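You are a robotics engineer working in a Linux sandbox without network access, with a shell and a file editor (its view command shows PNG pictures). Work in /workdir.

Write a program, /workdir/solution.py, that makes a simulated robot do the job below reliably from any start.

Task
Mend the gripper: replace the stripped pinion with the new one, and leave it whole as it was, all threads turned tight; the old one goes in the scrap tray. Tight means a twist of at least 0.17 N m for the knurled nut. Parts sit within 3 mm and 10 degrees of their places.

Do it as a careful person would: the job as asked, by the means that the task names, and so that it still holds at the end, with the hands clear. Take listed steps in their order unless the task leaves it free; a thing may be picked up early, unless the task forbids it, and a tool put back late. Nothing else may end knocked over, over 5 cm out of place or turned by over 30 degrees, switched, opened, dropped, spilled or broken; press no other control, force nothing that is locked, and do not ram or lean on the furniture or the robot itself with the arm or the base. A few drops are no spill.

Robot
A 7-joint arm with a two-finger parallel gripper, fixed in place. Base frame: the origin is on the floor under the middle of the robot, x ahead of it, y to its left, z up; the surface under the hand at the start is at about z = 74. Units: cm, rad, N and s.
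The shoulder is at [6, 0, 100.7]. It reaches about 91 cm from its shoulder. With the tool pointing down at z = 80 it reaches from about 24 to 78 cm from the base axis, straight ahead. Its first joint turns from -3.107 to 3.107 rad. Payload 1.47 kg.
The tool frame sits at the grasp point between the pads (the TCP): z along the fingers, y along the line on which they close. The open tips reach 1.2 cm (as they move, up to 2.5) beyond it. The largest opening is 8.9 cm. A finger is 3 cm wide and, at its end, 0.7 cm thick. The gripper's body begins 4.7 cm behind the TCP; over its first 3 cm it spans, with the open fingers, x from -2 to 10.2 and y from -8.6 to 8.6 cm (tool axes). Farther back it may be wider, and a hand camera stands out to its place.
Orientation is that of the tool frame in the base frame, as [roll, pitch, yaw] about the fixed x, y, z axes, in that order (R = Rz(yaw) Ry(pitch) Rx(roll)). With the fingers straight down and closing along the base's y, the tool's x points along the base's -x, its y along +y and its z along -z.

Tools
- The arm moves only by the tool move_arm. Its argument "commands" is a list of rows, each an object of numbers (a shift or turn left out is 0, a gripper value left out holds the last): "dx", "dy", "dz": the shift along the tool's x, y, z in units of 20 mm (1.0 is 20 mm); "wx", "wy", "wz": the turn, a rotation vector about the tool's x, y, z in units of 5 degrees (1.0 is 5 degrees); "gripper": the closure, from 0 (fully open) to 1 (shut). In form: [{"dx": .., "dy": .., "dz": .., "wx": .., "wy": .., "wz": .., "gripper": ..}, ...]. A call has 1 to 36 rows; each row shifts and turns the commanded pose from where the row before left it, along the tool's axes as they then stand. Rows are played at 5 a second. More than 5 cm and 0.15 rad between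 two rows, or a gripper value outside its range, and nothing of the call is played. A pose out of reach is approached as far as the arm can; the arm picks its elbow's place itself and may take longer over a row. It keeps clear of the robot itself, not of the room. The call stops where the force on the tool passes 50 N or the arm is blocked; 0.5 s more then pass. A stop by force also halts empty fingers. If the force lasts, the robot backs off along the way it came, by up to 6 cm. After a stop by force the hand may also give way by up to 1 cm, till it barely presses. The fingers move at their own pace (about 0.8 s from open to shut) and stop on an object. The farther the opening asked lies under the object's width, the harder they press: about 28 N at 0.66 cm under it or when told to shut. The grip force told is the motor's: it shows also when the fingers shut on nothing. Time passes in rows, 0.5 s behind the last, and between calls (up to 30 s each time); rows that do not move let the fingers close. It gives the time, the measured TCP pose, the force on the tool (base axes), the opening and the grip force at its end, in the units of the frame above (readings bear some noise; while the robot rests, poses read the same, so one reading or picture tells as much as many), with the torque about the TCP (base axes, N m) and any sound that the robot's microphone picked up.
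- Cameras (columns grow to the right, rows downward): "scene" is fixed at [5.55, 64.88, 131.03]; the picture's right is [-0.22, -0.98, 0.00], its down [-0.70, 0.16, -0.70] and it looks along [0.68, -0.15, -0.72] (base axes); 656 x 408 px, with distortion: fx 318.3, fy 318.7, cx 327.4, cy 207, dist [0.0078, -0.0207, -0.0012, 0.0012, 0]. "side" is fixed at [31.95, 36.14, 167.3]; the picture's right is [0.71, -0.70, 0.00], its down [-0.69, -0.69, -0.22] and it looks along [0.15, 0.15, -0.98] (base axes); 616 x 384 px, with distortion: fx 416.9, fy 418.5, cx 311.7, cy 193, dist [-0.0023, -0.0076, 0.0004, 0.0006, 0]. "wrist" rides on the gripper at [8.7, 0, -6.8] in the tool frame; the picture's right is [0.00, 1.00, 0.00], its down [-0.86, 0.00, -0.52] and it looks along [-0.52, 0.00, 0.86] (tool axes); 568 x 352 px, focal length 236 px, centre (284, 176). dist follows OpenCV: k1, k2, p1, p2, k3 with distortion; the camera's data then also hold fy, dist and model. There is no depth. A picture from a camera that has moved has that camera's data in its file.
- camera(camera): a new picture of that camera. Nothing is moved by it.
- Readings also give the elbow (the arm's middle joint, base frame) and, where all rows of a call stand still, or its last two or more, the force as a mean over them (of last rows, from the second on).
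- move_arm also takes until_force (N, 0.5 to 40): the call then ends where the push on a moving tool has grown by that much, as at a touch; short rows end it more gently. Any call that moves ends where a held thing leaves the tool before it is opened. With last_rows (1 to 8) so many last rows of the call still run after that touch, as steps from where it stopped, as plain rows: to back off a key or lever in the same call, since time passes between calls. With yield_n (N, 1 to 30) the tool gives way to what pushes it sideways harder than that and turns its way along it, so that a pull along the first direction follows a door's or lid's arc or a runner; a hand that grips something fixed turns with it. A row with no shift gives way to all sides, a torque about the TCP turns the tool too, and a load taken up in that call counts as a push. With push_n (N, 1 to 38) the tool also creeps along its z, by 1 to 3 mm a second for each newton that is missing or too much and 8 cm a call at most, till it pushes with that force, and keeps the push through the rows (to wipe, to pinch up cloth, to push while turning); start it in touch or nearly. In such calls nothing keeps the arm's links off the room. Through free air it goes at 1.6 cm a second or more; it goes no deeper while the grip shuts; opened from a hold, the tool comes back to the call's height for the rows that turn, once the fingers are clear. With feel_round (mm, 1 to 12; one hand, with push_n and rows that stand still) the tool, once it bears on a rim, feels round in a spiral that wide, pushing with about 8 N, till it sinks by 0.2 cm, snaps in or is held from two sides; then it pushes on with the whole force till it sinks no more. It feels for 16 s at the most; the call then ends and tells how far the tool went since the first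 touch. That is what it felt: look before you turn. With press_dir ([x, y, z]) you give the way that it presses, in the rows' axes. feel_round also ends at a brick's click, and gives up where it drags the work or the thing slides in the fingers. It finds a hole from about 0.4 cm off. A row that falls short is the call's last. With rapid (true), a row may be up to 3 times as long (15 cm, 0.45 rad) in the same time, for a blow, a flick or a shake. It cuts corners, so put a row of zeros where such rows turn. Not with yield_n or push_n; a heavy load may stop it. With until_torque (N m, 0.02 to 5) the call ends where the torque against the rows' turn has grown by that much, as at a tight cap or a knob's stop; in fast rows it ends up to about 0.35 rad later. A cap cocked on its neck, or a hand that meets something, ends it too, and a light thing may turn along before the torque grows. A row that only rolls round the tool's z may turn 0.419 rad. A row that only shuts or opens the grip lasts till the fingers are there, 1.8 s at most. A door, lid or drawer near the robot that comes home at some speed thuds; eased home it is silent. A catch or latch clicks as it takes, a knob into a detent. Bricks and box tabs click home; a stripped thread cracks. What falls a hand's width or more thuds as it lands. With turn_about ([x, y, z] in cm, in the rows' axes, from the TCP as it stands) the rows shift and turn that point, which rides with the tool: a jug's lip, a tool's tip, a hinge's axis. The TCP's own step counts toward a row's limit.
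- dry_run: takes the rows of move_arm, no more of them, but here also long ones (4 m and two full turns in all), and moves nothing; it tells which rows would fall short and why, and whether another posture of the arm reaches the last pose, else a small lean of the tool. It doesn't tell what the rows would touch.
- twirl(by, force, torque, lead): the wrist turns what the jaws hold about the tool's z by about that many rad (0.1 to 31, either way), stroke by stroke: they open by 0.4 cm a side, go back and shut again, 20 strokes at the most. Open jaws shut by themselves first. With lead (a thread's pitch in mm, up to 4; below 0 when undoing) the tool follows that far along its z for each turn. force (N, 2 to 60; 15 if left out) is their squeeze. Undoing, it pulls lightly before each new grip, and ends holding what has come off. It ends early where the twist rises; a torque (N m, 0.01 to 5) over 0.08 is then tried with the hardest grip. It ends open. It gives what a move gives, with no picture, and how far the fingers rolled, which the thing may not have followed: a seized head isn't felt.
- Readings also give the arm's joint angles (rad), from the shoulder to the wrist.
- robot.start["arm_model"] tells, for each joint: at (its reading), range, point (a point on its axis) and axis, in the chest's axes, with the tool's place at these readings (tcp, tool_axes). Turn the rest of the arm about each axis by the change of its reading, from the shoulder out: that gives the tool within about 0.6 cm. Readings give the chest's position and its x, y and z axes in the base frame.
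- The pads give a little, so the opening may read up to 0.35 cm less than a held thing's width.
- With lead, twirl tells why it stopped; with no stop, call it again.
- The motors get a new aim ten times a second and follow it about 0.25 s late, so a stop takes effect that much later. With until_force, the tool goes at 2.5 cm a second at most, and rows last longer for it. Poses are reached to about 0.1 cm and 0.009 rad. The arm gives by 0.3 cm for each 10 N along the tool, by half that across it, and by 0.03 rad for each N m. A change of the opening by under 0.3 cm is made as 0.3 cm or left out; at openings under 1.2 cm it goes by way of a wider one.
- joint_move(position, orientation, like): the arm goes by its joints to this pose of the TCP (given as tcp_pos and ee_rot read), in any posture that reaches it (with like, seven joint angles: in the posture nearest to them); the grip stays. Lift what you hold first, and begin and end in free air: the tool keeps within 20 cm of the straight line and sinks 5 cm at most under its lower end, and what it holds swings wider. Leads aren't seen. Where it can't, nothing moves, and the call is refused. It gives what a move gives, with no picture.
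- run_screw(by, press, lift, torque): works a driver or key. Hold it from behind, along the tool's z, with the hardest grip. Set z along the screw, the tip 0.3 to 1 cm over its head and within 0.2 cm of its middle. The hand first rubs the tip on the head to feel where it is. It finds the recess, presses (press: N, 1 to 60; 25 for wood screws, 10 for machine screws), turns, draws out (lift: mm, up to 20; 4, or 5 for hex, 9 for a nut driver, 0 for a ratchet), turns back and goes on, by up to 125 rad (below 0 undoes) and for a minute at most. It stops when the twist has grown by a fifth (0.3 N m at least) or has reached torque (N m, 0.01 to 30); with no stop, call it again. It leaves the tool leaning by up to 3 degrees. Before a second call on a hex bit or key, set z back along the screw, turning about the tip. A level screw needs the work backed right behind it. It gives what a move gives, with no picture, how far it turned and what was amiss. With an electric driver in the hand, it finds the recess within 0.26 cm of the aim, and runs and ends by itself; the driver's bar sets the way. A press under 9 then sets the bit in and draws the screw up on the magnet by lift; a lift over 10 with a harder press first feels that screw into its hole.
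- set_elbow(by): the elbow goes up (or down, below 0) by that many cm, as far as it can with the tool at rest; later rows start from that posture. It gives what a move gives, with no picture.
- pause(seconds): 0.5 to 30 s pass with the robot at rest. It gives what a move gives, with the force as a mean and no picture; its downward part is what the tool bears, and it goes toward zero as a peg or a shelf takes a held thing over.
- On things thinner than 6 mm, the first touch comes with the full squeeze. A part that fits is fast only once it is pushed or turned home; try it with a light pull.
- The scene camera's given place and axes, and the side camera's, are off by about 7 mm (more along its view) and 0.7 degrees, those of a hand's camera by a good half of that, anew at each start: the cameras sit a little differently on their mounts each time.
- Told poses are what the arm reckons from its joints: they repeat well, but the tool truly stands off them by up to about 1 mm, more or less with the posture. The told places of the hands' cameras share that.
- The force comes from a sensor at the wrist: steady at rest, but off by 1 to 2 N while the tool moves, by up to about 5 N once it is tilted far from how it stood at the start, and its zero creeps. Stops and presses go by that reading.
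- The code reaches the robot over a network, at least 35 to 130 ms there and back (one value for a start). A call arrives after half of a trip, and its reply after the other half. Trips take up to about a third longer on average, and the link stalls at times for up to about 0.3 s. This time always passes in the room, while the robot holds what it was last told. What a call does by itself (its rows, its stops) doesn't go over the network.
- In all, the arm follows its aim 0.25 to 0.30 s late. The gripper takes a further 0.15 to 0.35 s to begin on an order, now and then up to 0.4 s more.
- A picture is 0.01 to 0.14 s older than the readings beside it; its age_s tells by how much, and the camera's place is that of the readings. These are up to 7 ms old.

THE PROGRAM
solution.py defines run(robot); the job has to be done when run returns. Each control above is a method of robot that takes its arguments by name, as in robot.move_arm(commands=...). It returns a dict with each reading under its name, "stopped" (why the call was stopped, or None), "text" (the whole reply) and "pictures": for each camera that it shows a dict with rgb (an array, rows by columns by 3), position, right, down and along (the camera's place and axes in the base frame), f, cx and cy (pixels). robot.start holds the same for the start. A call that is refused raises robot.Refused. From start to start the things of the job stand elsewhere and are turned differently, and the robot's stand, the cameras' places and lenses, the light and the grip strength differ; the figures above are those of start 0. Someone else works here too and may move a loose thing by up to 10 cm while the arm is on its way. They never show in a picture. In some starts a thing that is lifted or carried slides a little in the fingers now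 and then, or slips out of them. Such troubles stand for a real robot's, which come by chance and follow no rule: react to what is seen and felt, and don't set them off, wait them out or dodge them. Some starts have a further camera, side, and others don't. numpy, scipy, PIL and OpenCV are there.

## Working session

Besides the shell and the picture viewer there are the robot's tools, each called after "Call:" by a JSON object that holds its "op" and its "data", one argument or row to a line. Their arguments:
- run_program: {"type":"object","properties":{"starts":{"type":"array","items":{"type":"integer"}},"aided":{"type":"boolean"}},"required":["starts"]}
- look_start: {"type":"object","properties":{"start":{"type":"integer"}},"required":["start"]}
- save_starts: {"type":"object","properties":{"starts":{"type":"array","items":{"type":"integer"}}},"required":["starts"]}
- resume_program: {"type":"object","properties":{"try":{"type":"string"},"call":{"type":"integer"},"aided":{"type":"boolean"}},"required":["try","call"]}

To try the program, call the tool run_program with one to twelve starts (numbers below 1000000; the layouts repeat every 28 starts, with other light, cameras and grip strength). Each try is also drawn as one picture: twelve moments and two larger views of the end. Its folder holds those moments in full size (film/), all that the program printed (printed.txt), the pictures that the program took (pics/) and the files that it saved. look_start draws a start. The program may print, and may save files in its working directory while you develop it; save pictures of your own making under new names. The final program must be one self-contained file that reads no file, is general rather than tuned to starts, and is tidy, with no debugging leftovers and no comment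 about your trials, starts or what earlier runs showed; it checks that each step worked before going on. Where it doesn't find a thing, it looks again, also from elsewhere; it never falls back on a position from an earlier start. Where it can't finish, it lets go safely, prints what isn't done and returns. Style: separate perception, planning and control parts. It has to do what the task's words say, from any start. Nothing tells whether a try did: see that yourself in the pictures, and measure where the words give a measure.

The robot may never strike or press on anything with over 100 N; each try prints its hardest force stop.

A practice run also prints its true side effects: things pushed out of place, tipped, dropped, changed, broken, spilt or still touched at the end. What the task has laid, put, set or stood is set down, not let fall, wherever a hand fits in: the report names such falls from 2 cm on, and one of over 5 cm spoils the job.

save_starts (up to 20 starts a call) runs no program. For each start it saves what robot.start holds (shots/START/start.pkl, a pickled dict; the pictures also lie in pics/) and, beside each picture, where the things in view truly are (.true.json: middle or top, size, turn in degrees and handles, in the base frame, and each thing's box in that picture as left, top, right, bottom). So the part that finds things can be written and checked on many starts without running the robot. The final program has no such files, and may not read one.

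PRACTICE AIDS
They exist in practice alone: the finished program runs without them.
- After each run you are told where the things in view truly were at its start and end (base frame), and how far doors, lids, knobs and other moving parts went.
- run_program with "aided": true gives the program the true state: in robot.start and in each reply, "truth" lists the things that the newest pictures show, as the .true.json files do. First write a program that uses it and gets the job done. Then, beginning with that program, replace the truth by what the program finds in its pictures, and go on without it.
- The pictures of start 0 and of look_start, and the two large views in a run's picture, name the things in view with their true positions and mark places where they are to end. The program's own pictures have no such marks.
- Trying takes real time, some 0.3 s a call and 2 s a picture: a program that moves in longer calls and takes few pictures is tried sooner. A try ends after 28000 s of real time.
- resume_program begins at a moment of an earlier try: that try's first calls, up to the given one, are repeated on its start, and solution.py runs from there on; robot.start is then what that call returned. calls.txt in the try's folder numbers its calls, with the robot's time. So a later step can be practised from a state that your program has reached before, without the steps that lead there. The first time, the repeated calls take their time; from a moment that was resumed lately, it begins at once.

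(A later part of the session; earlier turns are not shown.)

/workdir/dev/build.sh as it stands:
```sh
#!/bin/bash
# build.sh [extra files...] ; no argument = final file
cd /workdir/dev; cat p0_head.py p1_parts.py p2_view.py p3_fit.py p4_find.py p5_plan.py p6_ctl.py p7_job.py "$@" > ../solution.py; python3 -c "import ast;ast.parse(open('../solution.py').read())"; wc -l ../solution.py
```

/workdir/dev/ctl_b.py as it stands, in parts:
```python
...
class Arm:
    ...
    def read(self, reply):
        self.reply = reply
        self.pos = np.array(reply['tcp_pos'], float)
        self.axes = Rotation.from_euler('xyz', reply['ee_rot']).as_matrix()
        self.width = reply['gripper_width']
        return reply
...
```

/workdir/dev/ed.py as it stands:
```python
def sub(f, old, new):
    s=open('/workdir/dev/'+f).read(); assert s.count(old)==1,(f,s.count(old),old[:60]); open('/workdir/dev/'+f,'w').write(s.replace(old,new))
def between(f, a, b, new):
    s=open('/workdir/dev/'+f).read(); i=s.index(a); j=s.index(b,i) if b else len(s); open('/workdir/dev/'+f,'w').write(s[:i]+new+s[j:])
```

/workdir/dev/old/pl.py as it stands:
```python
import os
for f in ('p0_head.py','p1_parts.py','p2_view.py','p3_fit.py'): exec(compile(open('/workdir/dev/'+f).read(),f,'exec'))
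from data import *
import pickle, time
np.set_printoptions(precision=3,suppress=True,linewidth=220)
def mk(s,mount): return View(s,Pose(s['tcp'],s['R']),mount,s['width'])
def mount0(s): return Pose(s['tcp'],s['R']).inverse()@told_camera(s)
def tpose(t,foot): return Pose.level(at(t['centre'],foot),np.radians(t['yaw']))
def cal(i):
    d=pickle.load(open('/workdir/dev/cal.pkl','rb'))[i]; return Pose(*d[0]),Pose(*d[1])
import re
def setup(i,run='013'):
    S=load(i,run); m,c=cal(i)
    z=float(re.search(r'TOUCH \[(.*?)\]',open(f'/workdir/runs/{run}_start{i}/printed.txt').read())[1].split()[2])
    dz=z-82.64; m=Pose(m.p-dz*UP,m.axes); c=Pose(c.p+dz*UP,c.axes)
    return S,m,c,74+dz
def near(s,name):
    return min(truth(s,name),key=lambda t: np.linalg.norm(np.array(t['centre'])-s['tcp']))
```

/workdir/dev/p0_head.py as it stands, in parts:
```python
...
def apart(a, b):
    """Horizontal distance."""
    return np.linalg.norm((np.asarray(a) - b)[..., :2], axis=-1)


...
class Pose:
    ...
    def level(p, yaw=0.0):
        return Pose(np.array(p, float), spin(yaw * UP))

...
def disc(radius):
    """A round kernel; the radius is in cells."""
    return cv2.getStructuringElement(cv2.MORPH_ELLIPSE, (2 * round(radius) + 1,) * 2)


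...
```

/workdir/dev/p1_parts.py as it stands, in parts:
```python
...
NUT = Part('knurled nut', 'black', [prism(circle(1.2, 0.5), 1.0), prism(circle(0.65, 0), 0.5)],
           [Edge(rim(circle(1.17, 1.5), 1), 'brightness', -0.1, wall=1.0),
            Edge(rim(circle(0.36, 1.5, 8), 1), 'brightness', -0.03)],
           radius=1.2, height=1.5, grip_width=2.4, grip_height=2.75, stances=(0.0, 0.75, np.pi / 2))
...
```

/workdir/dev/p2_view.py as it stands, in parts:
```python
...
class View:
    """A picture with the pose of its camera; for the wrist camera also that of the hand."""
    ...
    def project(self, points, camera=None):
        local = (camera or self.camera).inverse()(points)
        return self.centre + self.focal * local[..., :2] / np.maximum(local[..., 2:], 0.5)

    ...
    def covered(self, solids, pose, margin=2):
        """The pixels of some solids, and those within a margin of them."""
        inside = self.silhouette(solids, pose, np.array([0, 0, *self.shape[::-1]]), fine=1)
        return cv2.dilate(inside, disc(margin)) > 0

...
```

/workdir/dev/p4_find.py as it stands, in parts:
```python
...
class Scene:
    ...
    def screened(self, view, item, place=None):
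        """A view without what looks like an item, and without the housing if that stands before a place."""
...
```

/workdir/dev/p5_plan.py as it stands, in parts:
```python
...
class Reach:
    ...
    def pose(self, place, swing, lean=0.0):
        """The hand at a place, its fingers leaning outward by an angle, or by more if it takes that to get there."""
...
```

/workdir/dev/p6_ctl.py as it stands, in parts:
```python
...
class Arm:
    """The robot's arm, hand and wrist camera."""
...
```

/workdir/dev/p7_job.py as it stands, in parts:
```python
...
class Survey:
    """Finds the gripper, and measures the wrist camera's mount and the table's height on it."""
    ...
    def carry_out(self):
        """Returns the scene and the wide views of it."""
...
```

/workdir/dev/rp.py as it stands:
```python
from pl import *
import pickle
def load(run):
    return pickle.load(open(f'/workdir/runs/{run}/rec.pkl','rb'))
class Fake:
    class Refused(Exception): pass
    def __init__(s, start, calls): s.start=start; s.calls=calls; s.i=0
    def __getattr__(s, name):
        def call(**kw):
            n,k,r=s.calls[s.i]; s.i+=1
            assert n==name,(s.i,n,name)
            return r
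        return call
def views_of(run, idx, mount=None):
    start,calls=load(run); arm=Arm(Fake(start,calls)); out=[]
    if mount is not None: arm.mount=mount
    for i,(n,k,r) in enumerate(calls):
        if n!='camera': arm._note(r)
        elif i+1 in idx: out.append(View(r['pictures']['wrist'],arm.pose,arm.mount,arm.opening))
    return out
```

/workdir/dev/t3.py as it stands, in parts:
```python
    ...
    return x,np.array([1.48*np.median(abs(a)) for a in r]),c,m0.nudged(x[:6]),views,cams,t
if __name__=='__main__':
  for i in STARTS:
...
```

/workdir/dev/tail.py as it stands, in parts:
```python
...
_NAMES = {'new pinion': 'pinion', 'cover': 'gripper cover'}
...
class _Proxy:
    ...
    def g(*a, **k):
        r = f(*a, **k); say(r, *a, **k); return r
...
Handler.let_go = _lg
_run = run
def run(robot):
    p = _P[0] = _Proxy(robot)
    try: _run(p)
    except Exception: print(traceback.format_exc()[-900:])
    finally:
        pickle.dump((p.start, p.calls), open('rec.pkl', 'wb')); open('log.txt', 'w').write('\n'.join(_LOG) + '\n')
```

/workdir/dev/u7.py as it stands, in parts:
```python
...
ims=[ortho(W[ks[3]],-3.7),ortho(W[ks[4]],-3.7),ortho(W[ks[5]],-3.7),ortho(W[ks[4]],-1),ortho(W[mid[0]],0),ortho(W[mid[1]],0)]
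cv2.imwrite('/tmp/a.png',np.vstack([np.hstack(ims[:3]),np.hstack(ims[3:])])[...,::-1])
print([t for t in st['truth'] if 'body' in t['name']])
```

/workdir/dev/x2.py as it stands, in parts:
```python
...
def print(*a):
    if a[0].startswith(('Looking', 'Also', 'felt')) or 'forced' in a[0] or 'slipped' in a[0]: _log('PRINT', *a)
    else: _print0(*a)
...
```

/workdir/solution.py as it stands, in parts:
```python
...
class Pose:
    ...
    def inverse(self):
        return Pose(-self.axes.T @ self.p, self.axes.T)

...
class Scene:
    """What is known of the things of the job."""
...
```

Call:
{"op": "run_program", "data": {
  "starts": [0,4,13,17,19,20,21,23],
  "aided": true
}}

```text
start 0: the program ran to its end; ended at 373 s after 175 calls; force stops 0; side effects: none; picture: runs/018_start0/film.png
truly, at the start (base frame, cm): gripper body middle [34.1, 55.3, 77.0], turned -42.0 degrees; pinion middle [46.0, 44.3, 75.5], turned -44.0 degrees; gripper cover middle [35.5, 56.8, 79.2], turned -42.0 degrees; knurled nut middle [31.4, 60.6, 79.4], turned -42.0 degrees; knurled nut middle [39.6, 53.1, 79.4], turned -42.0 degrees; stripped pinion middle [35.5, 56.8, 78.7], turned -42.0 degrees; scrap tray top [58.6, 36.7, 74.4], turned -162.0 degrees; scrap tray middle [58.6, 36.7, 75.4], turned -162.0 degrees; coil spring middle [75.7, 25.9, 76.7], turned -45.0 degrees; blue carriage middle [73.4, 14.0, 75.2], turned -57.0 degrees; coil spring middle [79.1, 22.5, 76.7], turned -45.0 degrees
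truly, at the end (base frame, cm): gripper body middle [34.1, 55.3, 77.0], turned -42.0 degrees; pinion middle [46.0, 44.3, 75.5], turned -44.0 degrees; gripper cover middle [35.5, 56.8, 79.2], turned -42.0 degrees; knurled nut middle [17.3, 88.1, 75.2], turned 129.0 degrees; knurled nut middle [23.8, 64.5, 74.7], turned -100.0 degrees; stripped pinion middle [35.5, 56.8, 78.7], turned -42.0 degrees; scrap tray top [58.6, 36.7, 74.4], turned -162.0 degrees; yellow plug middle [17.6, 79.0, 74.7], turned -40.0 degrees; gripper leaflet middle [66.6, 73.7, 87.3], turned -34.0 degrees; scrap tray middle [58.6, 36.7, 75.4], turned -162.0 degrees; yellow air line middle [8.6, 73.1, 74.3]; yellow plug middle [14.2, 82.4, 74.6], turned -45.0 degrees; blue plug middle [9.9, 86.0, 74.6], turned -45.0 degrees
[171] Giving up: the knurled nut was not found. Not done: take off the second nut; take off the cover; put the stripped pinion in the scrap tray; fit the new pinion; put the cover back; screw the first nut tight; screw the second nut tight.

start 4: the program ran to its end; ended at 1074 s after 645 calls; force stops 0; side effects: none; picture: runs/018_start4/film.png
truly, at the start (base frame, cm): gripper body middle [47.8, 14.9, 77.0], turned -75.0 degrees; pinion middle [73.3, 5.1, 75.5], turned 47.0 degrees; gripper cover middle [49.8, 15.4, 79.2], turned -75.0 degrees; knurled nut middle [48.4, 20.8, 79.4], turned -75.0 degrees; knurled nut middle [51.3, 10.0, 79.4], turned -75.0 degrees; stripped pinion middle [49.8, 15.4, 78.7], turned -75.0 degrees; scrap tray top [60.0, -6.8, 74.4], turned -112.0 degrees; scrap tray middle [60.0, -6.8, 75.4], turned -112.0 degrees; yellow air line middle [47.7, 50.5, 74.3]
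truly, at the end (base frame, cm): gripper body middle [47.8, 14.9, 77.0], turned -75.0 degrees; pinion middle [49.8, 15.4, 78.7], turned -74.0 degrees; gripper cover middle [49.8, 15.5, 79.2], turned -75.0 degrees; knurled nut middle [62.3, 13.5, 74.7], turned 31.0 degrees; knurled nut middle [60.6, 19.8, 75.2], turned -149.0 degrees; stripped pinion middle [60.6, -7.7, 75.9], turned 40.0 degrees; scrap tray top [60.0, -6.8, 74.4], turned -112.0 degrees; scrap tray middle [60.0, -6.8, 75.4], turned -112.0 degrees; yellow plug middle [58.3, 47.8, 74.6], turned -90.0 degrees; yellow air line middle [47.7, 50.5, 74.3]; yellow plug middle [58.3, 53.2, 74.6], turned -90.0 degrees; gripper leaflet middle [91.1, 2.7, 87.3], turned -90.0 degrees
[485] Trying again: the knurled nut did not stay between the fingers.
[534] Trying again: the knurled nut did not stay between the fingers.
[584] Trying again: the knurled nut did not stay between the fingers.
[640] Trying again: the knurled nut did not stay between the fingers.
[642] Giving up: too many setbacks with the knurled nut. Not done: screw the first nut tight; screw the second nut tight.

start 13: the program ran to its end; ended at 435 s after 205 calls; force stops 0; side effects: gr nut0 on the floor; picture: runs/018_start13/film.png
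truly, at the start (base frame, cm): gripper body middle [37.1, 49.0, 77.0], turned -22.0 degrees; pinion middle [58.2, 50.1, 75.5], turned 23.0 degrees; gripper cover middle [37.9, 50.9, 79.2], turned -22.0 degrees; knurled nut middle [32.7, 53.0, 79.4], turned -22.0 degrees; knurled nut middle [43.1, 48.8, 79.4], turned -22.0 degrees; stripped pinion middle [37.9, 50.9, 78.7], turned -22.0 degrees; scrap tray top [57.2, 34.2, 74.4], turned -134.0 degrees; yellow air line middle [12.2, 62.4, 74.3]; blue air line middle [4.1, 69.8, 74.3]; yellow plug middle [21.6, 68.0, 74.6], turned -45.0 degrees; yellow plug middle [17.8, 71.8, 74.6], turned -45.0 degrees
truly, at the end (base frame, cm): gripper body middle [37.1, 48.9, 77.0], turned -22.0 degrees; pinion middle [58.2, 50.1, 75.5], turned 23.0 degrees; gripper cover middle [37.8, 50.9, 79.2], turned -22.0 degrees; knurled nut middle [9.6, 24.6, 1.2], turned 45.0 degrees; knurled nut middle [24.2, 51.9, 74.7], turned -85.0 degrees; stripped pinion middle [37.9, 50.9, 78.7], turned -22.0 degrees; scrap tray top [57.2, 34.2, 74.4], turned -134.0 degrees; yellow plug middle [21.6, 68.0, 74.6], turned -45.0 degrees; scrap tray middle [57.2, 34.2, 75.4], turned -134.0 degrees; yellow air line middle [12.2, 62.4, 74.3]; yellow plug middle [17.8, 71.8, 74.6], turned -45.0 degrees; gripper leaflet middle [75.2, 58.0, 87.3], turned -52.0 degrees; blue plug middle [13.4, 75.4, 74.6], turned -45.0 degrees; blue air line middle [4.1, 69.8, 74.3]
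[202] Giving up: the knurled nut was not found. Not done: take off the second nut; take off the cover; put the stripped pinion in the scrap tray; fit the new pinion; put the cover back; screw the first nut tight; screw the second nut tight.

start 17: the program ran to its end; ended at 892 s after 490 calls; force stops 0; side effects: none; picture: runs/018_start17/film.png
truly, at the start (base frame, cm): gripper body middle [37.5, 57.0, 77.0], turned -51.0 degrees; pinion middle [49.8, 45.8, 75.5], turned -158.0 degrees; gripper cover middle [39.2, 58.3, 79.2], turned -51.0 degrees; knurled nut middle [35.7, 62.7, 79.4], turned -51.0 degrees; knurled nut middle [42.7, 54.0, 79.4], turned -51.0 degrees; stripped pinion middle [39.2, 58.3, 78.7], turned -51.0 degrees; scrap tray top [38.7, 34.5, 74.4], turned -43.0 degrees; scrap tray middle [38.7, 34.5, 75.4], turned -43.0 degrees; yellow air line middle [8.7, 73.0, 74.3]
truly, at the end (base frame, cm): gripper body middle [37.5, 57.0, 77.0], turned -51.0 degrees; pinion middle [49.8, 45.8, 75.5], turned -158.0 degrees; gripper cover middle [39.2, 58.3, 79.2], turned -51.0 degrees; knurled nut middle [35.7, 62.7, 79.4], turned -51.0 degrees; knurled nut middle [24.2, 59.7, 75.2], turned 161.0 degrees; stripped pinion middle [39.2, 58.3, 78.7], turned -51.0 degrees; scrap tray top [38.7, 34.5, 74.4], turned -43.0 degrees; gripper leaflet middle [62.9, 72.1, 87.3], turned -54.0 degrees; scrap tray middle [38.7, 34.5, 75.4], turned -43.0 degrees; yellow plug middle [18.0, 78.6, 74.6], turned -45.0 degrees; yellow air line middle [8.7, 73.0, 74.3]; yellow plug middle [14.2, 82.4, 74.6], turned -45.0 degrees
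[76] Trying again: the robot refused: row 1 steps farther than a row can; nothing moved.
[220] Trying again: the knurled nut did not stay between the fingers.
[357] Trying again: the knurled nut did not stay between the fingers.
[484] Trying again: the knurled nut did not stay between the fingers.
[486] Giving up: too many setbacks with the knurled nut. Not done: take off the first nut; take off the second nut; take off the cover; put the stripped pinion in the scrap tray; fit the new pinion; put the cover back; screw the first nut tight; screw the second nut tight.

start 19: the program ran to its end; ended at 626 s after 320 calls; force stops 0; side effects: none; picture: runs/018_start19/film.png
truly, at the start (base frame, cm): gripper body middle [45.6, 41.3, 77.0], turned 3.0 degrees; pinion middle [58.5, 30.7, 75.5], turned -72.0 degrees; gripper cover middle [45.5, 43.4, 79.2], turned 3.0 degrees; knurled nut middle [39.9, 43.2, 79.4], turned 3.0 degrees; knurled nut middle [51.1, 43.7, 79.4], turned 3.0 degrees; stripped pinion middle [45.5, 43.4, 78.7], turned 3.0 degrees; scrap tray top [68.4, 26.0, 74.4], turned -45.0 degrees; scrap tray middle [68.4, 26.0, 75.4], turned -45.0 degrees
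truly, at the end (base frame, cm): gripper body middle [45.6, 41.3, 77.0], turned 3.0 degrees; pinion middle [42.5, 43.3, 78.5], turned -85.0 degrees; gripper cover middle [32.4, 55.9, 74.9], turned -157.0 degrees; knurled nut middle [32.3, 43.1, 74.7], turned 122.0 degrees; knurled nut middle [41.9, 54.3, 74.7], turned 171.0 degrees; stripped pinion middle [68.7, 27.1, 75.9], turned 56.0 degrees; scrap tray top [68.4, 26.0, 74.4], turned -45.0 degrees; gripper leaflet middle [68.4, 61.2, 87.3], turned -44.0 degrees; scrap tray middle [68.4, 26.0, 75.4], turned -45.0 degrees; yellow plug middle [25.1, 64.4, 74.6], turned -45.0 degrees; yellow air line middle [15.7, 58.9, 74.3]; yellow plug middle [21.3, 68.3, 74.6], turned -45.0 degrees
[313] Trying again: there is no room for the fingers round the new pinion.
[314] Trying again: there is no room for the fingers round the new pinion.
[315] Trying again: there is no room for the fingers round the new pinion.
[316] Trying again: there is no room for the fingers round the new pinion.
[317] Giving up: too many setbacks with the new pinion. Not done: fit the new pinion; put the cover back; screw the first nut tight; screw the second nut tight.

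start 20: the program ran to its end; ended at 242 s after 139 calls; force stops 0; side effects: none; picture: runs/018_start20/film.png
truly, at the start (base frame, cm): gripper body middle [38.7, 44.9, 77.0], turned -88.0 degrees; pinion middle [61.1, 39.4, 75.5], turned 104.0 degrees; gripper cover middle [40.8, 45.0, 79.2], turned -88.0 degrees; knurled nut middle [40.7, 50.6, 79.4], turned -88.0 degrees; knurled nut middle [41.0, 39.4, 79.4], turned -88.0 degrees; stripped pinion middle [40.8, 45.0, 78.7], turned -88.0 degrees; scrap tray top [56.8, 20.7, 74.4], turned 26.0 degrees; scrap tray middle [56.8, 20.7, 75.4], turned 26.0 degrees; coil spring middle [79.2, 15.3, 76.7], turned -45.0 degrees; gripper leaflet middle [66.6, 61.8, 87.3], turned -52.0 degrees
truly, at the end (base frame, cm): gripper body middle [38.7, 44.9, 77.0], turned -89.0 degrees; pinion middle [61.1, 39.4, 75.5], turned 104.0 degrees; gripper cover middle [40.8, 45.0, 79.2], turned -89.0 degrees; knurled nut middle [40.7, 50.6, 79.4], turned -89.0 degrees; knurled nut middle [47.8, 41.1, 74.7], turned 165.0 degrees; stripped pinion middle [40.8, 45.0, 78.7], turned -89.0 degrees; scrap tray top [56.8, 20.7, 74.4], turned 26.0 degrees; gripper leaflet middle [66.6, 61.8, 87.3], turned -52.0 degrees; scrap tray middle [56.8, 20.7, 75.4], turned 26.0 degrees; yellow plug middle [21.6, 68.0, 74.6], turned -45.0 degrees; yellow air line middle [12.2, 62.4, 74.3]; yellow plug middle [17.8, 71.8, 74.6], turned -45.0 degrees
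[86] Trying again: the robot refused: row 1 steps farther than a row can; nothing moved.
[92] Trying again: the robot refused: row 1 steps farther than a row can; nothing moved.
[110] Trying again: the robot refused: row 1 steps farther than a row can; nothing moved.
[130] Trying again: the robot refused: row 1 steps farther than a row can; nothing moved.
[132] Giving up: too many setbacks with the knurled nut. Not done: take off the first nut; take off the second nut; take off the cover; put the stripped pinion in the scrap tray; fit the new pinion; put the cover back; screw the first nut tight; screw the second nut tight.

start 21: the program ran to its end; ended at 294 s after 210 calls; force stops 0; side effects: none; picture: runs/018_start21/film.png
truly, at the start (base frame, cm): gripper body middle [45.7, 41.3, 77.0], turned -48.0 degrees; pinion middle [46.5, 17.1, 75.5], turned 142.0 degrees; gripper cover middle [47.3, 42.7, 79.2], turned -48.0 degrees; knurled nut middle [43.5, 46.8, 79.4], turned -48.0 degrees; knurled nut middle [51.0, 38.6, 79.4], turned -48.0 degrees; stripped pinion middle [47.3, 42.7, 78.7], turned -48.0 degrees; scrap tray top [57.6, 25.7, 74.4], turned 44.0 degrees; scrap tray middle [57.6, 25.7, 75.4], turned 44.0 degrees
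truly, at the end (base frame, cm): gripper body middle [45.7, 41.3, 77.0], turned -48.0 degrees; pinion middle [46.5, 17.1, 75.5], turned 142.0 degrees; gripper cover middle [47.2, 42.7, 79.2], turned -48.0 degrees; knurled nut middle [43.5, 46.8, 79.4], turned -48.0 degrees; knurled nut middle [50.6, 40.5, 79.9], turned -149.0 degrees; stripped pinion middle [47.2, 42.7, 78.7], turned -48.0 degrees; scrap tray top [57.6, 25.7, 74.4], turned 44.0 degrees; gripper leaflet middle [70.0, 54.5, 87.3], turned -35.0 degrees; scrap tray middle [57.6, 25.7, 75.4], turned 44.0 degrees; yellow plug middle [21.6, 60.9, 74.6], turned -45.0 degrees; yellow plug middle [17.8, 64.7, 74.6], turned -45.0 degrees; yellow air line middle [12.2, 55.3, 74.3]
[85] Trying again: the robot refused: row 1 steps farther than a row can; nothing moved.
[139] Trying again: the knurled nut did not stay between the fingers.
[155] Trying again: the robot refused: row 1 steps farther than a row can; nothing moved.
[203] Trying again: the knurled nut did not stay between the fingers.
[205] Giving up: too many setbacks with the knurled nut. Not done: take off the first nut; take off the second nut; take off the cover; put the stripped pinion in the scrap tray; fit the new pinion; put the cover back; screw the first nut tight; screw the second nut tight.

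start 23: the program ran to its end; ended at 327 s after 180 calls; force stops 0; side effects: none; picture: runs/018_start23/film.png
truly, at the start (base frame, cm): gripper body middle [39.5, 39.6, 77.0], turned -68.0 degrees; pinion middle [41.7, 20.6, 75.5], turned -180.0 degrees; gripper cover middle [41.5, 40.4, 79.2], turned -68.0 degrees; knurled nut middle [39.4, 45.6, 79.4], turned -68.0 degrees; knurled nut middle [43.5, 35.1, 79.4], turned -68.0 degrees; stripped pinion middle [41.5, 40.4, 78.7], turned -68.0 degrees; scrap tray top [57.8, 29.6, 74.4], turned -45.0 degrees; blue carriage middle [69.9, 3.4, 75.2], turned -57.0 degrees; scrap tray middle [57.8, 29.6, 75.4], turned -45.0 degrees; coil spring middle [72.1, 15.3, 76.7], turned -45.0 degrees; pink marker middle [79.2, 8.2, 80.8], turned -45.0 degrees; coil spring middle [75.5, 11.9, 76.7], turned -45.0 degrees; peg board middle [75.7, 11.7, 75.7], turned -45.0 degrees
truly, at the end (base frame, cm): gripper body middle [39.5, 39.6, 77.0], turned -69.0 degrees; pinion middle [41.7, 20.6, 75.5], turned -180.0 degrees; gripper cover middle [41.5, 40.3, 79.2], turned -69.0 degrees; knurled nut middle [39.4, 45.5, 79.4], turned -69.0 degrees; knurled nut middle [41.9, 37.9, 79.7], turned -55.0 degrees; stripped pinion middle [41.5, 40.3, 78.7], turned -69.0 degrees; scrap tray top [57.8, 29.6, 74.4], turned -45.0 degrees; scrap tray middle [57.8, 29.6, 75.4], turned -45.0 degrees; gripper leaflet middle [65.4, 57.9, 87.3], turned -40.0 degrees; coil spring middle [72.1, 15.3, 76.7], turned -45.0 degrees; yellow plug middle [14.5, 68.0, 74.6], turned -45.0 degrees
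[165] Trying again: the knurled nut did not stay between the fingers.
[174] Trying again: there is no room for the fingers round the knurled nut.
[175] Trying again: there is no room for the fingers round the knurled nut.
[176] Trying again: there is no room for the fingers round the knurled nut.
[177] Giving up: too many setbacks with the knurled nut. Not done: take off the first nut; take off the second nut; take off the cover; put the stripped pinion in the scrap tray; fit the new pinion; put the cover back; screw the first nut tight; screw the second nut tight.
```

```bash
cd /workdir/dev && cat > lg.py <<'E'
import sys,re
run,a,b=sys.argv[1],int(sys.argv[2]),int(sys.argv[3]); mv=len(sys.argv)>4
for l in open(f'/workdir/runs/{run}/log.txt'):
    m=re.match(r'\[(\d+) \d+\] +(\S+)',l)
    if not m or not a<=int(m[1])<=b: continue
    if m[2] in('settled',): continue
    if m[2] in('move_arm','twirl') and not (mv or 'stopped' in l or 'SHORT' in l): continue
    l=re.sub(r'\s+',' ',l).replace('knurled ','').replace("{'until_force': ",'{').replace('stopped in row','stop').replace(': the force on the tool changed by as much a','')
    l=re.sub(r'^\[(\d+) \d+\]',r'\1',l); l=re.sub(r'(?<=[se])0\.','',l); l=re.sub(r' yaw \S+','',l)
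    print(l[:210])
E
for s in 0 4 13 17 19 20 21 23; do echo $s; grep DROP ../runs/018_start$s/log.txt | sed 's/np.float64//g' | cut -c1-150; done; python3 lg.py 018_start20 55 135
```

```text
0
[58 135] DROP knurled nut from [26.2  62.79 84.97] body-local [([-5.6, 0.0, 1.1], 0), ([-10.4, -2.1, 4.8], 16)]
[130 295] DROP knurled nut from [31.4  60.63 86.55] body-local [([-34.5, 10.9, -3.1], 90), ([-13.8, -2.2, -3.6], 0)]
4
[103 246] DROP knurled nut from [62.21 13.51 80.8 ] body-local [([5.0, 11.1, -3.6], 0), ([-1.5, 11.6, -3.6], 0)]
[153 330] DROP cover from [49.78 15.5  86.48] body-local [([0.1, -0.0, 0.9], 0)]
[194 398] DROP stripped pinion from [49.83 15.46 84.54] body-local [([-0.0, -0.0, 0.4], 0)]
[236 476] DROP new pinion from [73.31  5.1  81.03] body-local [([16.0, 20.0, -2.8], 0)]
[292 579] DROP cover from [53.37 20.12 86.51] body-local [([-7.2, 10.2, -2.8], 5)]
[370 709] DROP knurled nut from [50.91 11.33 86.44] body-local [([5.2, 11.6, -3.6], 0), ([4.1, -0.7, 1.6], 90)]
13
[101 252] DROP knurled nut from [28.52 57.07 86.41] body-local [([-16.4, -35.0, -77.0], 90), ([-13.0, -4.2, -3.5], 0)]
17
[57 131] DROP knurled nut from [25.98 61.06 82.28] body-local [([-5.6, 0.0, 1.1], 0), ([-11.6, -3.7, -3.6], 180)]
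19
[57 144] DROP knurled nut from [42.77 51.59 86.53] body-local [([-5.6, 0.1, 1.1], 0), ([3.1, 6.4, -3.6], 0)]
[135 309] DROP knurled nut from [32.31 43.   78.17] body-local [([-13.3, 0.3, -3.6], 0), ([-3.0, 11.0, -3.6], 0)]
[191 404] DROP cover from [45.52 43.44 84.17] body-local [([0.0, -0.0, 0.9], 0)]
[234 484] DROP stripped pinion from [45.5  43.44 86.45] body-local [([2.9, -0.1, 0.6], 91)]
[305 603] DROP new pinion from [45.46 43.44 86.55] body-local [([-3.0, 0.0, 0.2], 114)]
20
[62 137] DROP knurled nut from [51.59 41.44 82.19] body-local [([-5.6, 0.0, 1.1], 0), ([4.1, 6.8, -3.6], 180)]
21
[60 135] DROP knurled nut from [49.12 40.73 86.53] body-local [([-5.7, 0.0, 1.1], 0), ([3.8, 0.9, 1.6], 90)]
23
[56 130] DROP knurled nut from [42.35 37.97 86.51] body-local [([-5.5, 0.0, 1.1], 0), ([2.4, -0.5, 1.4], 43)]
62 DROP nut from [51.59 41.44 82.19] body-local [([-5.6, 0.0, 1.1], 0), ([4.1, 6.8, -3.6], 180)] 
62 PRINT Trying again: forced drop. 
62 PRINT Also, the nut slipped out of the fingers. 
64 PRINT Looking for the nut. 
75 identify nut True place [51.57 41.44 79.44] [47.8 41.09 75.61] lean 180.0 s65 s65 s65 s65 s66 s59 s53 s59 s58 s52 s51 s59 s59 e82 | true-est [ 0. 0.01 -0.16] tilt 180 
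79 track nut True [47.84 41.19 75.61] lean 180.0 s79 | true-est [-0.04 -0.09 -0.16] tilt 180 
81 track nut True [48.26 41.38 75.61] lean 180.0 s66 | true-est [-0.46 -0.28 -0.16] tilt 180 
84 track nut True [47.87 41.2 75.61] lean 180.0 s78 | true-est [-0.07 -0.1 -0.16] tilt 180 
86 track nut True [48.08 41.15 75.61] lean 180.0 s68 | true-est [-0.28 -0.05 -0.16] tilt 180 
86 PRINT Trying again: the robot refused: row 1 steps farther than a row can; nothing moved. 
90 track nut True [47.85 41.18 75.61] lean 180.0 s78 | true-est [-0.05 -0.08 -0.16] tilt 180 
92 track nut True [47.9 41.05 75.61] lean 180.0 s65 | true-est [-0.1 0.05 -0.16] tilt 180 
92 PRINT Trying again: the robot refused: row 1 steps farther than a row can; nothing moved. 
98 track nut True [47.87 41.18 75.61] lean 180.0 s79 | true-est [-0.07 -0.08 -0.16] tilt 180 
100 track nut True [48.43 41.6 75.61] lean 180.0 s64 | true-est [-0.63 -0.5 -0.16] tilt 180 
103 track nut True [47.92 41.2 75.61] lean 180.0 s84 | true-est [-0.12 -0.1 -0.16] tilt 180 
105 track nut True [48.54 41.64 75.61] lean 180.0 s66 | true-est [-0.74 -0.54 -0.16] tilt 180 
108 track nut True [47.88 41.2 75.61] lean 180.0 s78 | true-est [-0.08 -0.1 -0.16] tilt 180 
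110 track nut True [47.81 41.07 75.61] lean 180.0 s58 | true-est [-0.01 0.03 -0.16] tilt 180 
110 PRINT Trying again: the robot refused: row 1 steps farther than a row can; nothing moved. 
116 track nut True [47.89 41.21 75.61] lean 180.0 s80 | true-est [-0.09 -0.11 -0.16] tilt 180 
118 track nut True [48. 41.07 75.61] lean 180.0 s67 | true-est [-0.2 0.03 -0.16] tilt 180 
123 track nut True [48.67 40.86 75.61] lean 180.0 s63 | true-est [-0.87 0.24 -0.16] tilt 180 
128 track nut True [47.89 41.21 75.61] lean 180.0 s76 | true-est [-0.09 -0.11 -0.16] tilt 180 
130 track nut True [47.94 41.07 75.61] lean 180.0 s67 | true-est [-0.14 0.03 -0.16] tilt 180 
130 PRINT Trying again: the robot refused: row 1 steps farther than a row can; nothing moved. 
132 PRINT Giving up: too many setbacks with the nut. Not done: take off the first nut; take off the second nut; take off the cover; put the stripped pinion in the scrap tray; fit the new pinion; put the cover b
```

```bash
cd /workdir/dev && cat > vw.py <<'E'
from rp import *
import sys
def scene_of(run_):
    st,calls=load(run_); arm=Arm(Fake(st,calls)); scene,views=Survey(arm).carry_out(); return arm,scene,calls
def crop(im,c,rr,size):
    k=size/(2*rr); M=np.array([[k,0,-(c[0]-rr)*k],[0,k,-(c[1]-rr)*k]]); return cv2.warpAffine(im,M,(size,size),flags=cv2.INTER_LINEAR)
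if __name__=='__main__':
    tiles=[]
    for spec in sys.argv[1:]:
        run_,name,idx=spec.split(':'); arm,scene,calls=scene_of(run_); idx=[int(i) for i in idx.split(',')]
        item={'nut':scene.nuts[0],'pin':scene.new_pinion,'old':scene.old_pinion,'cov':scene.cover}[name]; tn={'nut':'knurled nut','pin':'pinion','old':'stripped pinion','cov':'gripper cover'}[name]
        scene.nuts[1].lost=True
        for i in idx:
            while calls[i-1][0]!='camera': i+=1
            v=views_of(run_,[i],arm.mount)[0]; T=[t for t in calls[i-1][2]['truth'] if t['name']==tn]
            t=min(T,key=lambda t: apart(t['centre'],v.hand.p)-t['tilt']*0.05); c=v.project(np.array(t['centre'])); v=scene.screened(v,item,np.array(t['centre']))
            m=np.dstack([v.maps[item.part.colour]*255]*3); m[v.hidden]=m[v.hidden]*0.5+[0,0,110]
            rr=55 if name!='cov' else 170
            tiles.append(np.vstack([crop(np.clip((v.rgb/255)**0.7*255,0,255).astype(np.uint8),c,rr,220),crop(m.astype(np.uint8),c,rr,220)])); cv2.putText(tiles[-1],f'{run_[9:]}:{i}',(3,14),0,0.5,(255,255,0))
    tiles+=[tiles[0]*0]*(-len(tiles)%7)
    cv2.imwrite('/tmp/a.png',np.vstack([np.hstack(tiles[i:i+7]) for i in range(0,len(tiles),7)])[...,::-1])
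E
python3 lg.py 018_start21 60 100; python3 lg.py 018_start23 56 90;  python3 lg.py 018_start17 57 125; python3 vw.py 018_start20:nut:66,70,75,79,81,86,100 018_start21:nut:64,68,73,77,79,85,100 018_start23:nut:60,64,69,73,75,80,90
```

```text
60 DROP nut from [49.12 40.73 86.53] body-local [([-5.7, 0.0, 1.1], 0), ([3.8, 0.9, 1.6], 90)] 
60 PRINT Trying again: forced drop. 
60 PRINT Also, the nut slipped out of the fingers. 
61 PRINT Looking for the nut. 
68 identify nut True place [49.12 40.73 83.78] [50.28 41.06 79.89] lean 93.0 s84 s84 s83 s83 s83 s81 s76 s86 s86 s86 s76 s91 s91 s91 | true-est [-0.07 0.08 0.05] tilt 90 
70 track nut True [50.34 41.03 79.89] lean 93.0 s81 | true-est [-0.08 0.14 0.05] tilt 90 
72 track nut True [50.21 40.96 79.89] lean 93.0 s78 | true-est [-0.03 0.16 0.05] tilt 90 
80 track nut True [50.11 40.56 79.89] lean 93.0 s73 | true-est [-0.1 0.4 0.05] tilt 90 
83 track nut True [50.28 40.95 79.89] lean 93.0 s82 | true-est [-0.09 0.18 0.05] tilt 90 
85 track nut True [50.39 41.07 79.89] lean 93.0 s81 | true-est [-0.09 0.11 0.05] tilt 90 
85 PRINT Trying again: the robot refused: row 1 steps farther than a row can; nothing moved. 
89 track nut True [50.32 41.03 79.89] lean 93.0 s82 | true-est [-0.07 0.13 0.05] tilt 90 
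91 track nut True [50.19 40.95 79.89] lean 93.0 s78 | true-est [-0.03 0.16 0.05] tilt 90 
96 track nut True [50.13 40.51 79.89] lean 93.0 s74 | true-est [-0.13 0.45 0.05] tilt 90 
99 track nut True [50.14 40.79 79.89] lean 93.0 s83 | true-est [-0.08 0.23 0.05] tilt 90 
56 DROP nut from [42.35 37.97 86.51] body-local [([-5.5, 0.0, 1.1], 0), ([2.4, -0.5, 1.4], 43)] 
56 PRINT Trying again: forced drop. 
56 PRINT Also, the nut slipped out of the fingers. 
57 PRINT Looking for the nut. 
64 identify nut True place [42.35 37.97 83.76] [41.93 37.69 78.71] lean 0.0 s71 s71 s73 s74 s74 s65 s66 s69 s68 s68 s65 s68 s68 e50 | true-est [-0.03 0.21 0.24] tilt 43 
66 track nut True [41.96 37.8 78.71] lean 0.0 e50 s90 e50 | true-est [-0.06 0.1 0.24] tilt 43 
68 track nut True [41.92 37.81 78.71] lean 0.0 e42 s84 e42 | true-est [-0.02 0.09 0.24] tilt 43 
76 track nut False [41.92 37.81 78.71] lean 0.0 e20 s60 e23 | true-est [-0.02 0.09 0.24] tilt 43 
76 PRINT Looking for the nut. 
84 identify nut True place [41.92 37.81 78.71] [41.93 37.7 78.71] lean 0.0 s73 s73 s75 s75 s75 s67 s68 s71 s71 s70 s66 s70 s69 e61 | true-est [-0.03 0.2 0.24] tilt 43 
86 track nut True [41.97 37.79 78.71] lean 0.0 e47 s92 e50 | true-est [-0.07 0.11 0.24] tilt 43 
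88 track nut True [41.91 37.78 78.71] lean 0.0 e38 s85 e45 | true-est [-0.01 0.12 0.24] tilt 43 
57 DROP nut from [25.98 61.06 82.28] body-local [([-5.6, 0.0, 1.1], 0), ([-11.6, -3.7, -3.6], 180)] 
57 PRINT Trying again: forced drop. 
57 PRINT Also, the nut slipped out of the fingers. 
59 PRINT Looking for the nut. 
70 identify nut True place [25.98 61.06 79.53] [28.98 65.04 75.61] lean 180.0 s92 s92 s92 s91 s91 s77 s81 s81 s76 s76 s81 s81 s77 e86 | true-est [ 0.02 -0.04 -0.16] tilt 180 
74 track nut True [28.9 65.08 75.61] lean 180.0 s95 | true-est [ 0.1 -0.08 -0.16] tilt 180 
76 track nut True [28.89 65.13 75.61] lean 180.0 s94 | true-est [ 0.11 -0.13 -0.16] tilt 180 
76 PRINT Trying again: the robot refused: row 1 steps farther than a row can; nothing moved. 
80 track nut True [28.9 65.09 75.61] lean 180.0 s94 | true-est [ 0.1 -0.09 -0.16] tilt 180 
82 track nut True [28.89 65.14 75.61] lean 180.0 s94 | true-est [ 0.11 -0.14 -0.16] tilt 180 
85 track nut True [28.75 65.2 75.61] lean 180.0 s81 | true-est [ 0.25 -0.2 -0.16] tilt 180 
93 move_arm 16 {3} [23.79, 57.69, 77.05] q7 -0.738 F [0.0, -0.3, 0.9] T -0.03 w 1.29 stop 11: the force on the tool changed by as much 
93 letgo nut foot [24.591, 60.282, 75.768] 
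95 PRINT Looking for the nut. 
109 identify nut True place [24.19 58.97 74.03] [23.96 58.96 75.1 ] lean 89.4 s83 s79 s79 s79 s79 s92 s92 s92 s92 s83 s83 s83 s83 s92 | true-est [0. 0.03 0.1 ] tilt 90 
113 track nut True [23.93 58.95 75.1 ] lean 89.4 s94 | true-est [0.02 0.04 0.1 ] tilt 90 
115 track nut True [24.01 59.13 75.1 ] lean 89.4 s76 | true-est [-0.07 -0.13 0.1 ] tilt 90 
118 track nut False [24.01 59.13 75.1 ] lean 89.4 s55 | true-est [-0.07 -0.13 0.1 ] tilt 90 
118 PRINT Looking for the nut. 
```

View /tmp/a.png

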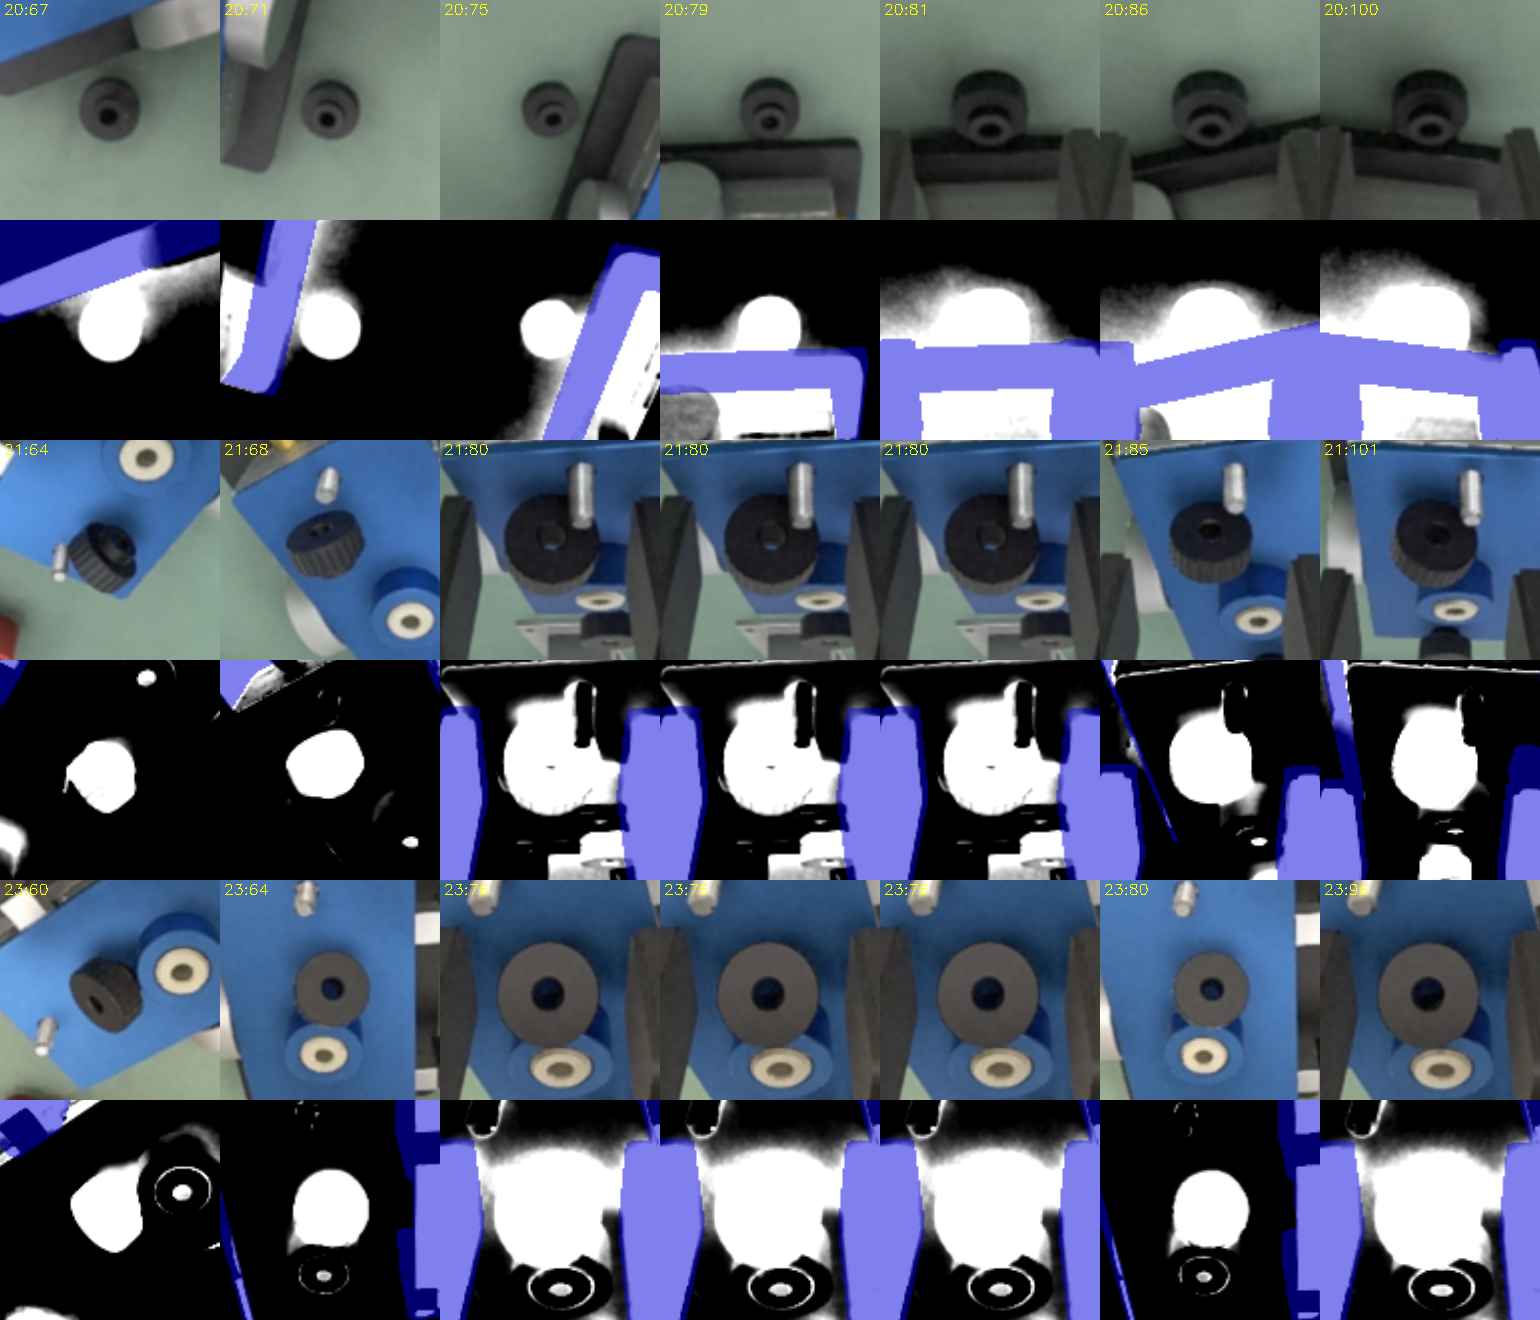

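```bash
cd /workdir/dev && cat > u9.py <<'E'
# collect close views of upright nuts (on mat / on stud) from ordinary runs, by replay of the old code's calls
from vw import *
import glob,pickle
out=[]
for d in sorted(glob.glob('/workdir/runs/017_*'))+sorted(glob.glob('/workdir/runs/016_start2*'))[:0]:
    r=d.split('/')[-1]; arm,scene,calls=scene_of(r); L=open(d+'/log.txt').read()
    M=re.findall(r'\[(\d+) \d+\] track knurled nut True \[(.*?)\] yaw \S+ lean 0.0 e(\S+) \| true-est \[.*?\] yaw \S+ tilt 0',L)
    M=[M[i] for i in (0,1,2,3,-9,-8,-7,-6,-2)]
    vs=views_of(r,[int(m[0]) for m in M],arm.mount)
    for v,m in zip(vs,sorted(M,key=lambda m:int(m[0]))):
        p=Pose.level([float(x) for x in m[1].split()]); v=scene.screened(v,scene.nuts[0] if apart(p.p,scene.nuts[1].pose.p)>2 else scene.nuts[1])
        pic=calls[int(m[0])-1][2]['pictures']['wrist']
        out.append((r,dict(pic),(v.hand.p,v.hand.axes),(arm.mount.p,arm.mount.axes),calls[int(m[0])-2][2]['gripper_width'],p.p,np.packbits(v.hidden)))
pickle.dump(out,open('nuts.pkl','wb')); print(len(out))
E
python3 u9.py; cat > u10.py <<'E'
from vw import *
D=pickle.load(open('nuts.pkl','rb')); P={}
for r,pic,h,m,w,p,hid in D:
    v=View(pic,Pose(*h),Pose(*m),w); hid=np.unpackbits(hid).reshape(v.shape)>0; pose=Pose.level(p)
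    ins=v.covered(NUT.solids,pose,0); core=cv2.erode(np.uint8(ins),disc(2))>0; ring=v.covered(NUT.solids,pose,9)&~v.covered(NUT.solids,pose,3)&~hid
    R,G,B=np.moveaxis(v.rgb,2,0); wm,cl=np.log((R+6)/(G+6)),np.log((B+6)/(G+6)); g=(wm<-0.1)&(wm>-0.4)&(cl<-0.02)&(cl>-0.35)&(G>44)
    mr,mg,mb=(np.median(c[g]) for c in (R,G,B)); X=np.dstack([R/mr,G/mg,B/mb])
    if p[2]<76: P.setdefault('mat rgb',[]).append([[mr/mg,mb/mg,mg/100]])
    k='mat' if p[2]<76 else 'cover'
    P.setdefault('nut on '+k,[]).append(X[core&~hid][::5]); P.setdefault('ring '+k,[]).append(X[ring][::5])
im=np.full((800,1500,3),255,np.uint8)
for k,col,ox in (('ring mat',(0,160,0),0),('nut on mat',(0,0,0),0),('ring cover',(255,100,0),750),('nut on cover',(0,0,0),750)):
    X=np.vstack(P[k]); 
    for x in X[::3]:
        if ox==0: q=(x[1]*700,400-((x[0]+x[2])/2-x[1])*2500)
        else: q=(750+x[0]*700,700-(x[2]-x[0])*400)
        if (ox or q[0]<750) and 0<=q[0]<1500 and 0<=q[1]<800: im[int(q[1]),int(q[0])]=col
for a in np.arange(0,1.05,0.1): cv2.line(im,(int(a*700),395),(int(a*700),405),(0,0,255)); cv2.line(im,(750+int(a*700),695),(750+int(a*700),705),(0,0,255))
for a in np.arange(-0.15,0.16,0.05): cv2.line(im,(0,int(400-a*2500)),(15,int(400-a*2500)),(0,0,255))
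for a in np.arange(0,1.6,0.25): cv2.line(im,(750,int(700-a*400)),(765,int(700-a*400)),(0,0,255))
cv2.imwrite('/tmp/a.png',im); X=np.vstack(P['mat rgb']); print(X.min(0),X.mean(0),X.max(0))
E
python3 u10.py
```

```text
108
[0.753 0.804 0.93 ] [0.799 0.857 1.305] [0.838 0.894 1.843]
```

View /tmp/a.png

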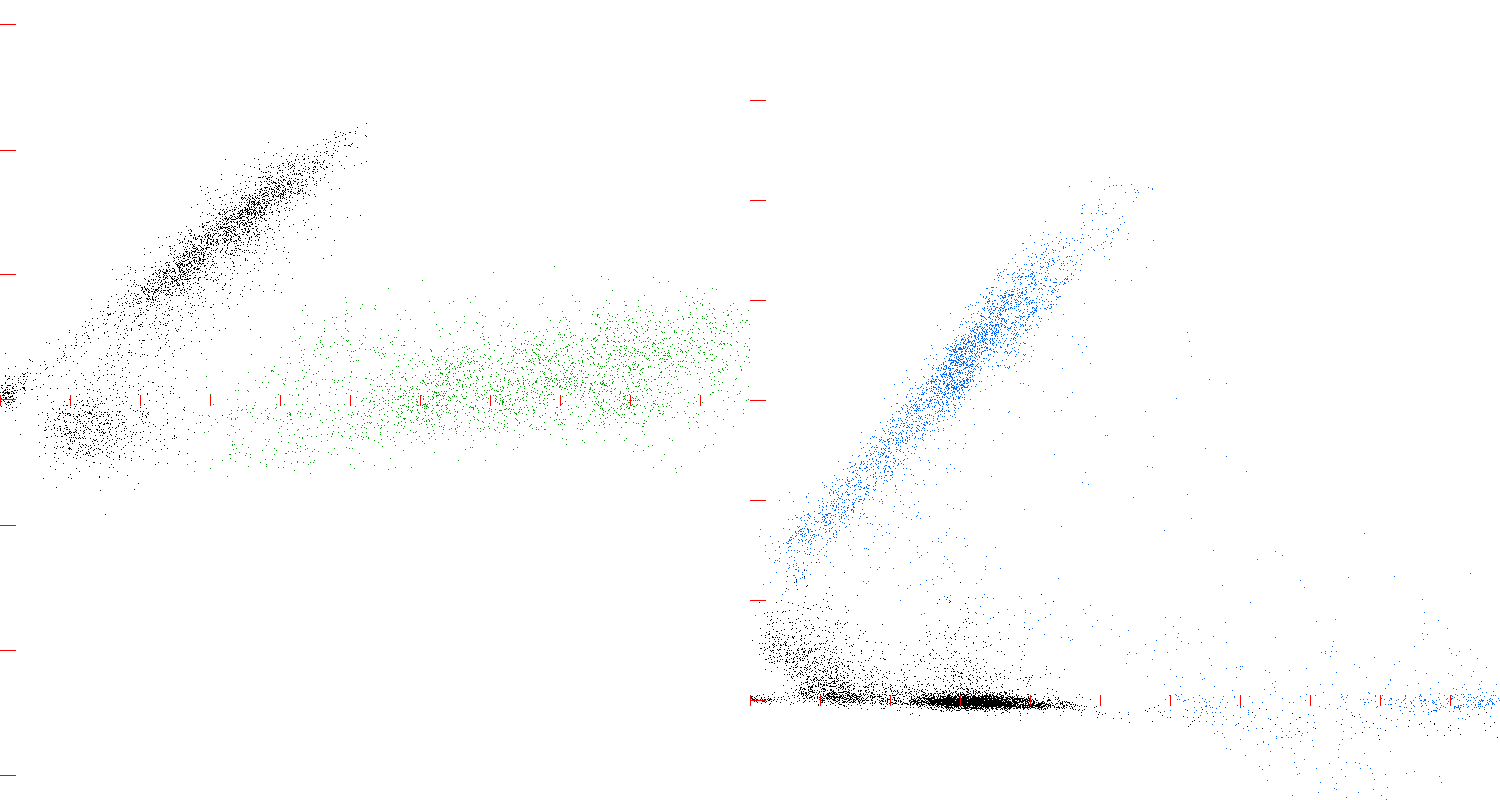

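```bash
cd /workdir/dev && python3 - <<'E'
from ed import *
sub('tail.py',"_run = run\n","""_IDS = []
_ident = Scene.identify
def _id(s, views, item, place):
    cams = [(i, c[2]) for i, c in enumerate(_P[0].calls) if c[0] == 'camera'][-len(views):]
    names = {n: getattr(s, n) for n in ('body', 'cover', 'old_pinion', 'new_pinion', 'tray')} | {'n0': s.nuts[0], 'n1': s.nuts[1]}
    m = views[0].hand.inverse() @ views[0].camera
    _IDS.append(dict(call=len(_P[0].calls), shots=[(r['pictures']['wrist'], v.hand.p, v.hand.axes, _P[0].calls[i - 1][2]['gripper_width']) for (i, r), v in zip(cams, views)], mount=(m.p, m.axes), table=s.table,
                     things={n: (t.pose.p, t.pose.axes, t.lost) for n, t in names.items()}, item=[n for n, t in names.items() if t is item][0], place=place,
                     truth=[t for i, r in cams for t in r.get('truth', []) if t['name'] == _NAMES.get(item.part.name, item.part.name)]))
    return _ident(s, views, item, place)
Scene.identify = _id
_run = run
""")
sub('tail.py',"open('log.txt', 'w')","pickle.dump(_IDS, open('ids.pkl', 'wb')); open('log.txt', 'w')")
E
./build.sh tail.py x2.py && cat > redo.py <<'E'
# replay a run through the built solution to regenerate its dev files
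import sys,os,pickle,builtins,io,contextlib
from rp import Fake
for r in sys.argv[1:]:
    os.makedirs('/tmp/redo',exist_ok=True); os.chdir('/tmp/redo'); st,calls=pickle.load(open(f'/workdir/runs/{r}/rec.pkl','rb')); g={'__name__':'__main__'}
    exec(compile(open('/workdir/solution.py').read(),'s','exec'),g); f=Fake(st,calls)
    with contextlib.redirect_stdout(io.StringIO()): g['run'](f)
    print(r,f.i,len(calls),len(g['_IDS'])); os.system(f'cp ids.pkl /workdir/runs/{r}/')
E
time python3 redo.py 018_start{0,4,13,17,19,20,21,23}
```

```text
1565 ../solution.py
018_start0 175 175 2
018_start4 645 645 8
018_start13 205 205 7
018_start17 80 489 1
018_start19 320 320 6
018_start20 90 135 1
018_start21 89 208 1
018_start23 180 180 7
real	0m51.620s
user	1m7.996s
sys	0m0.845s
```

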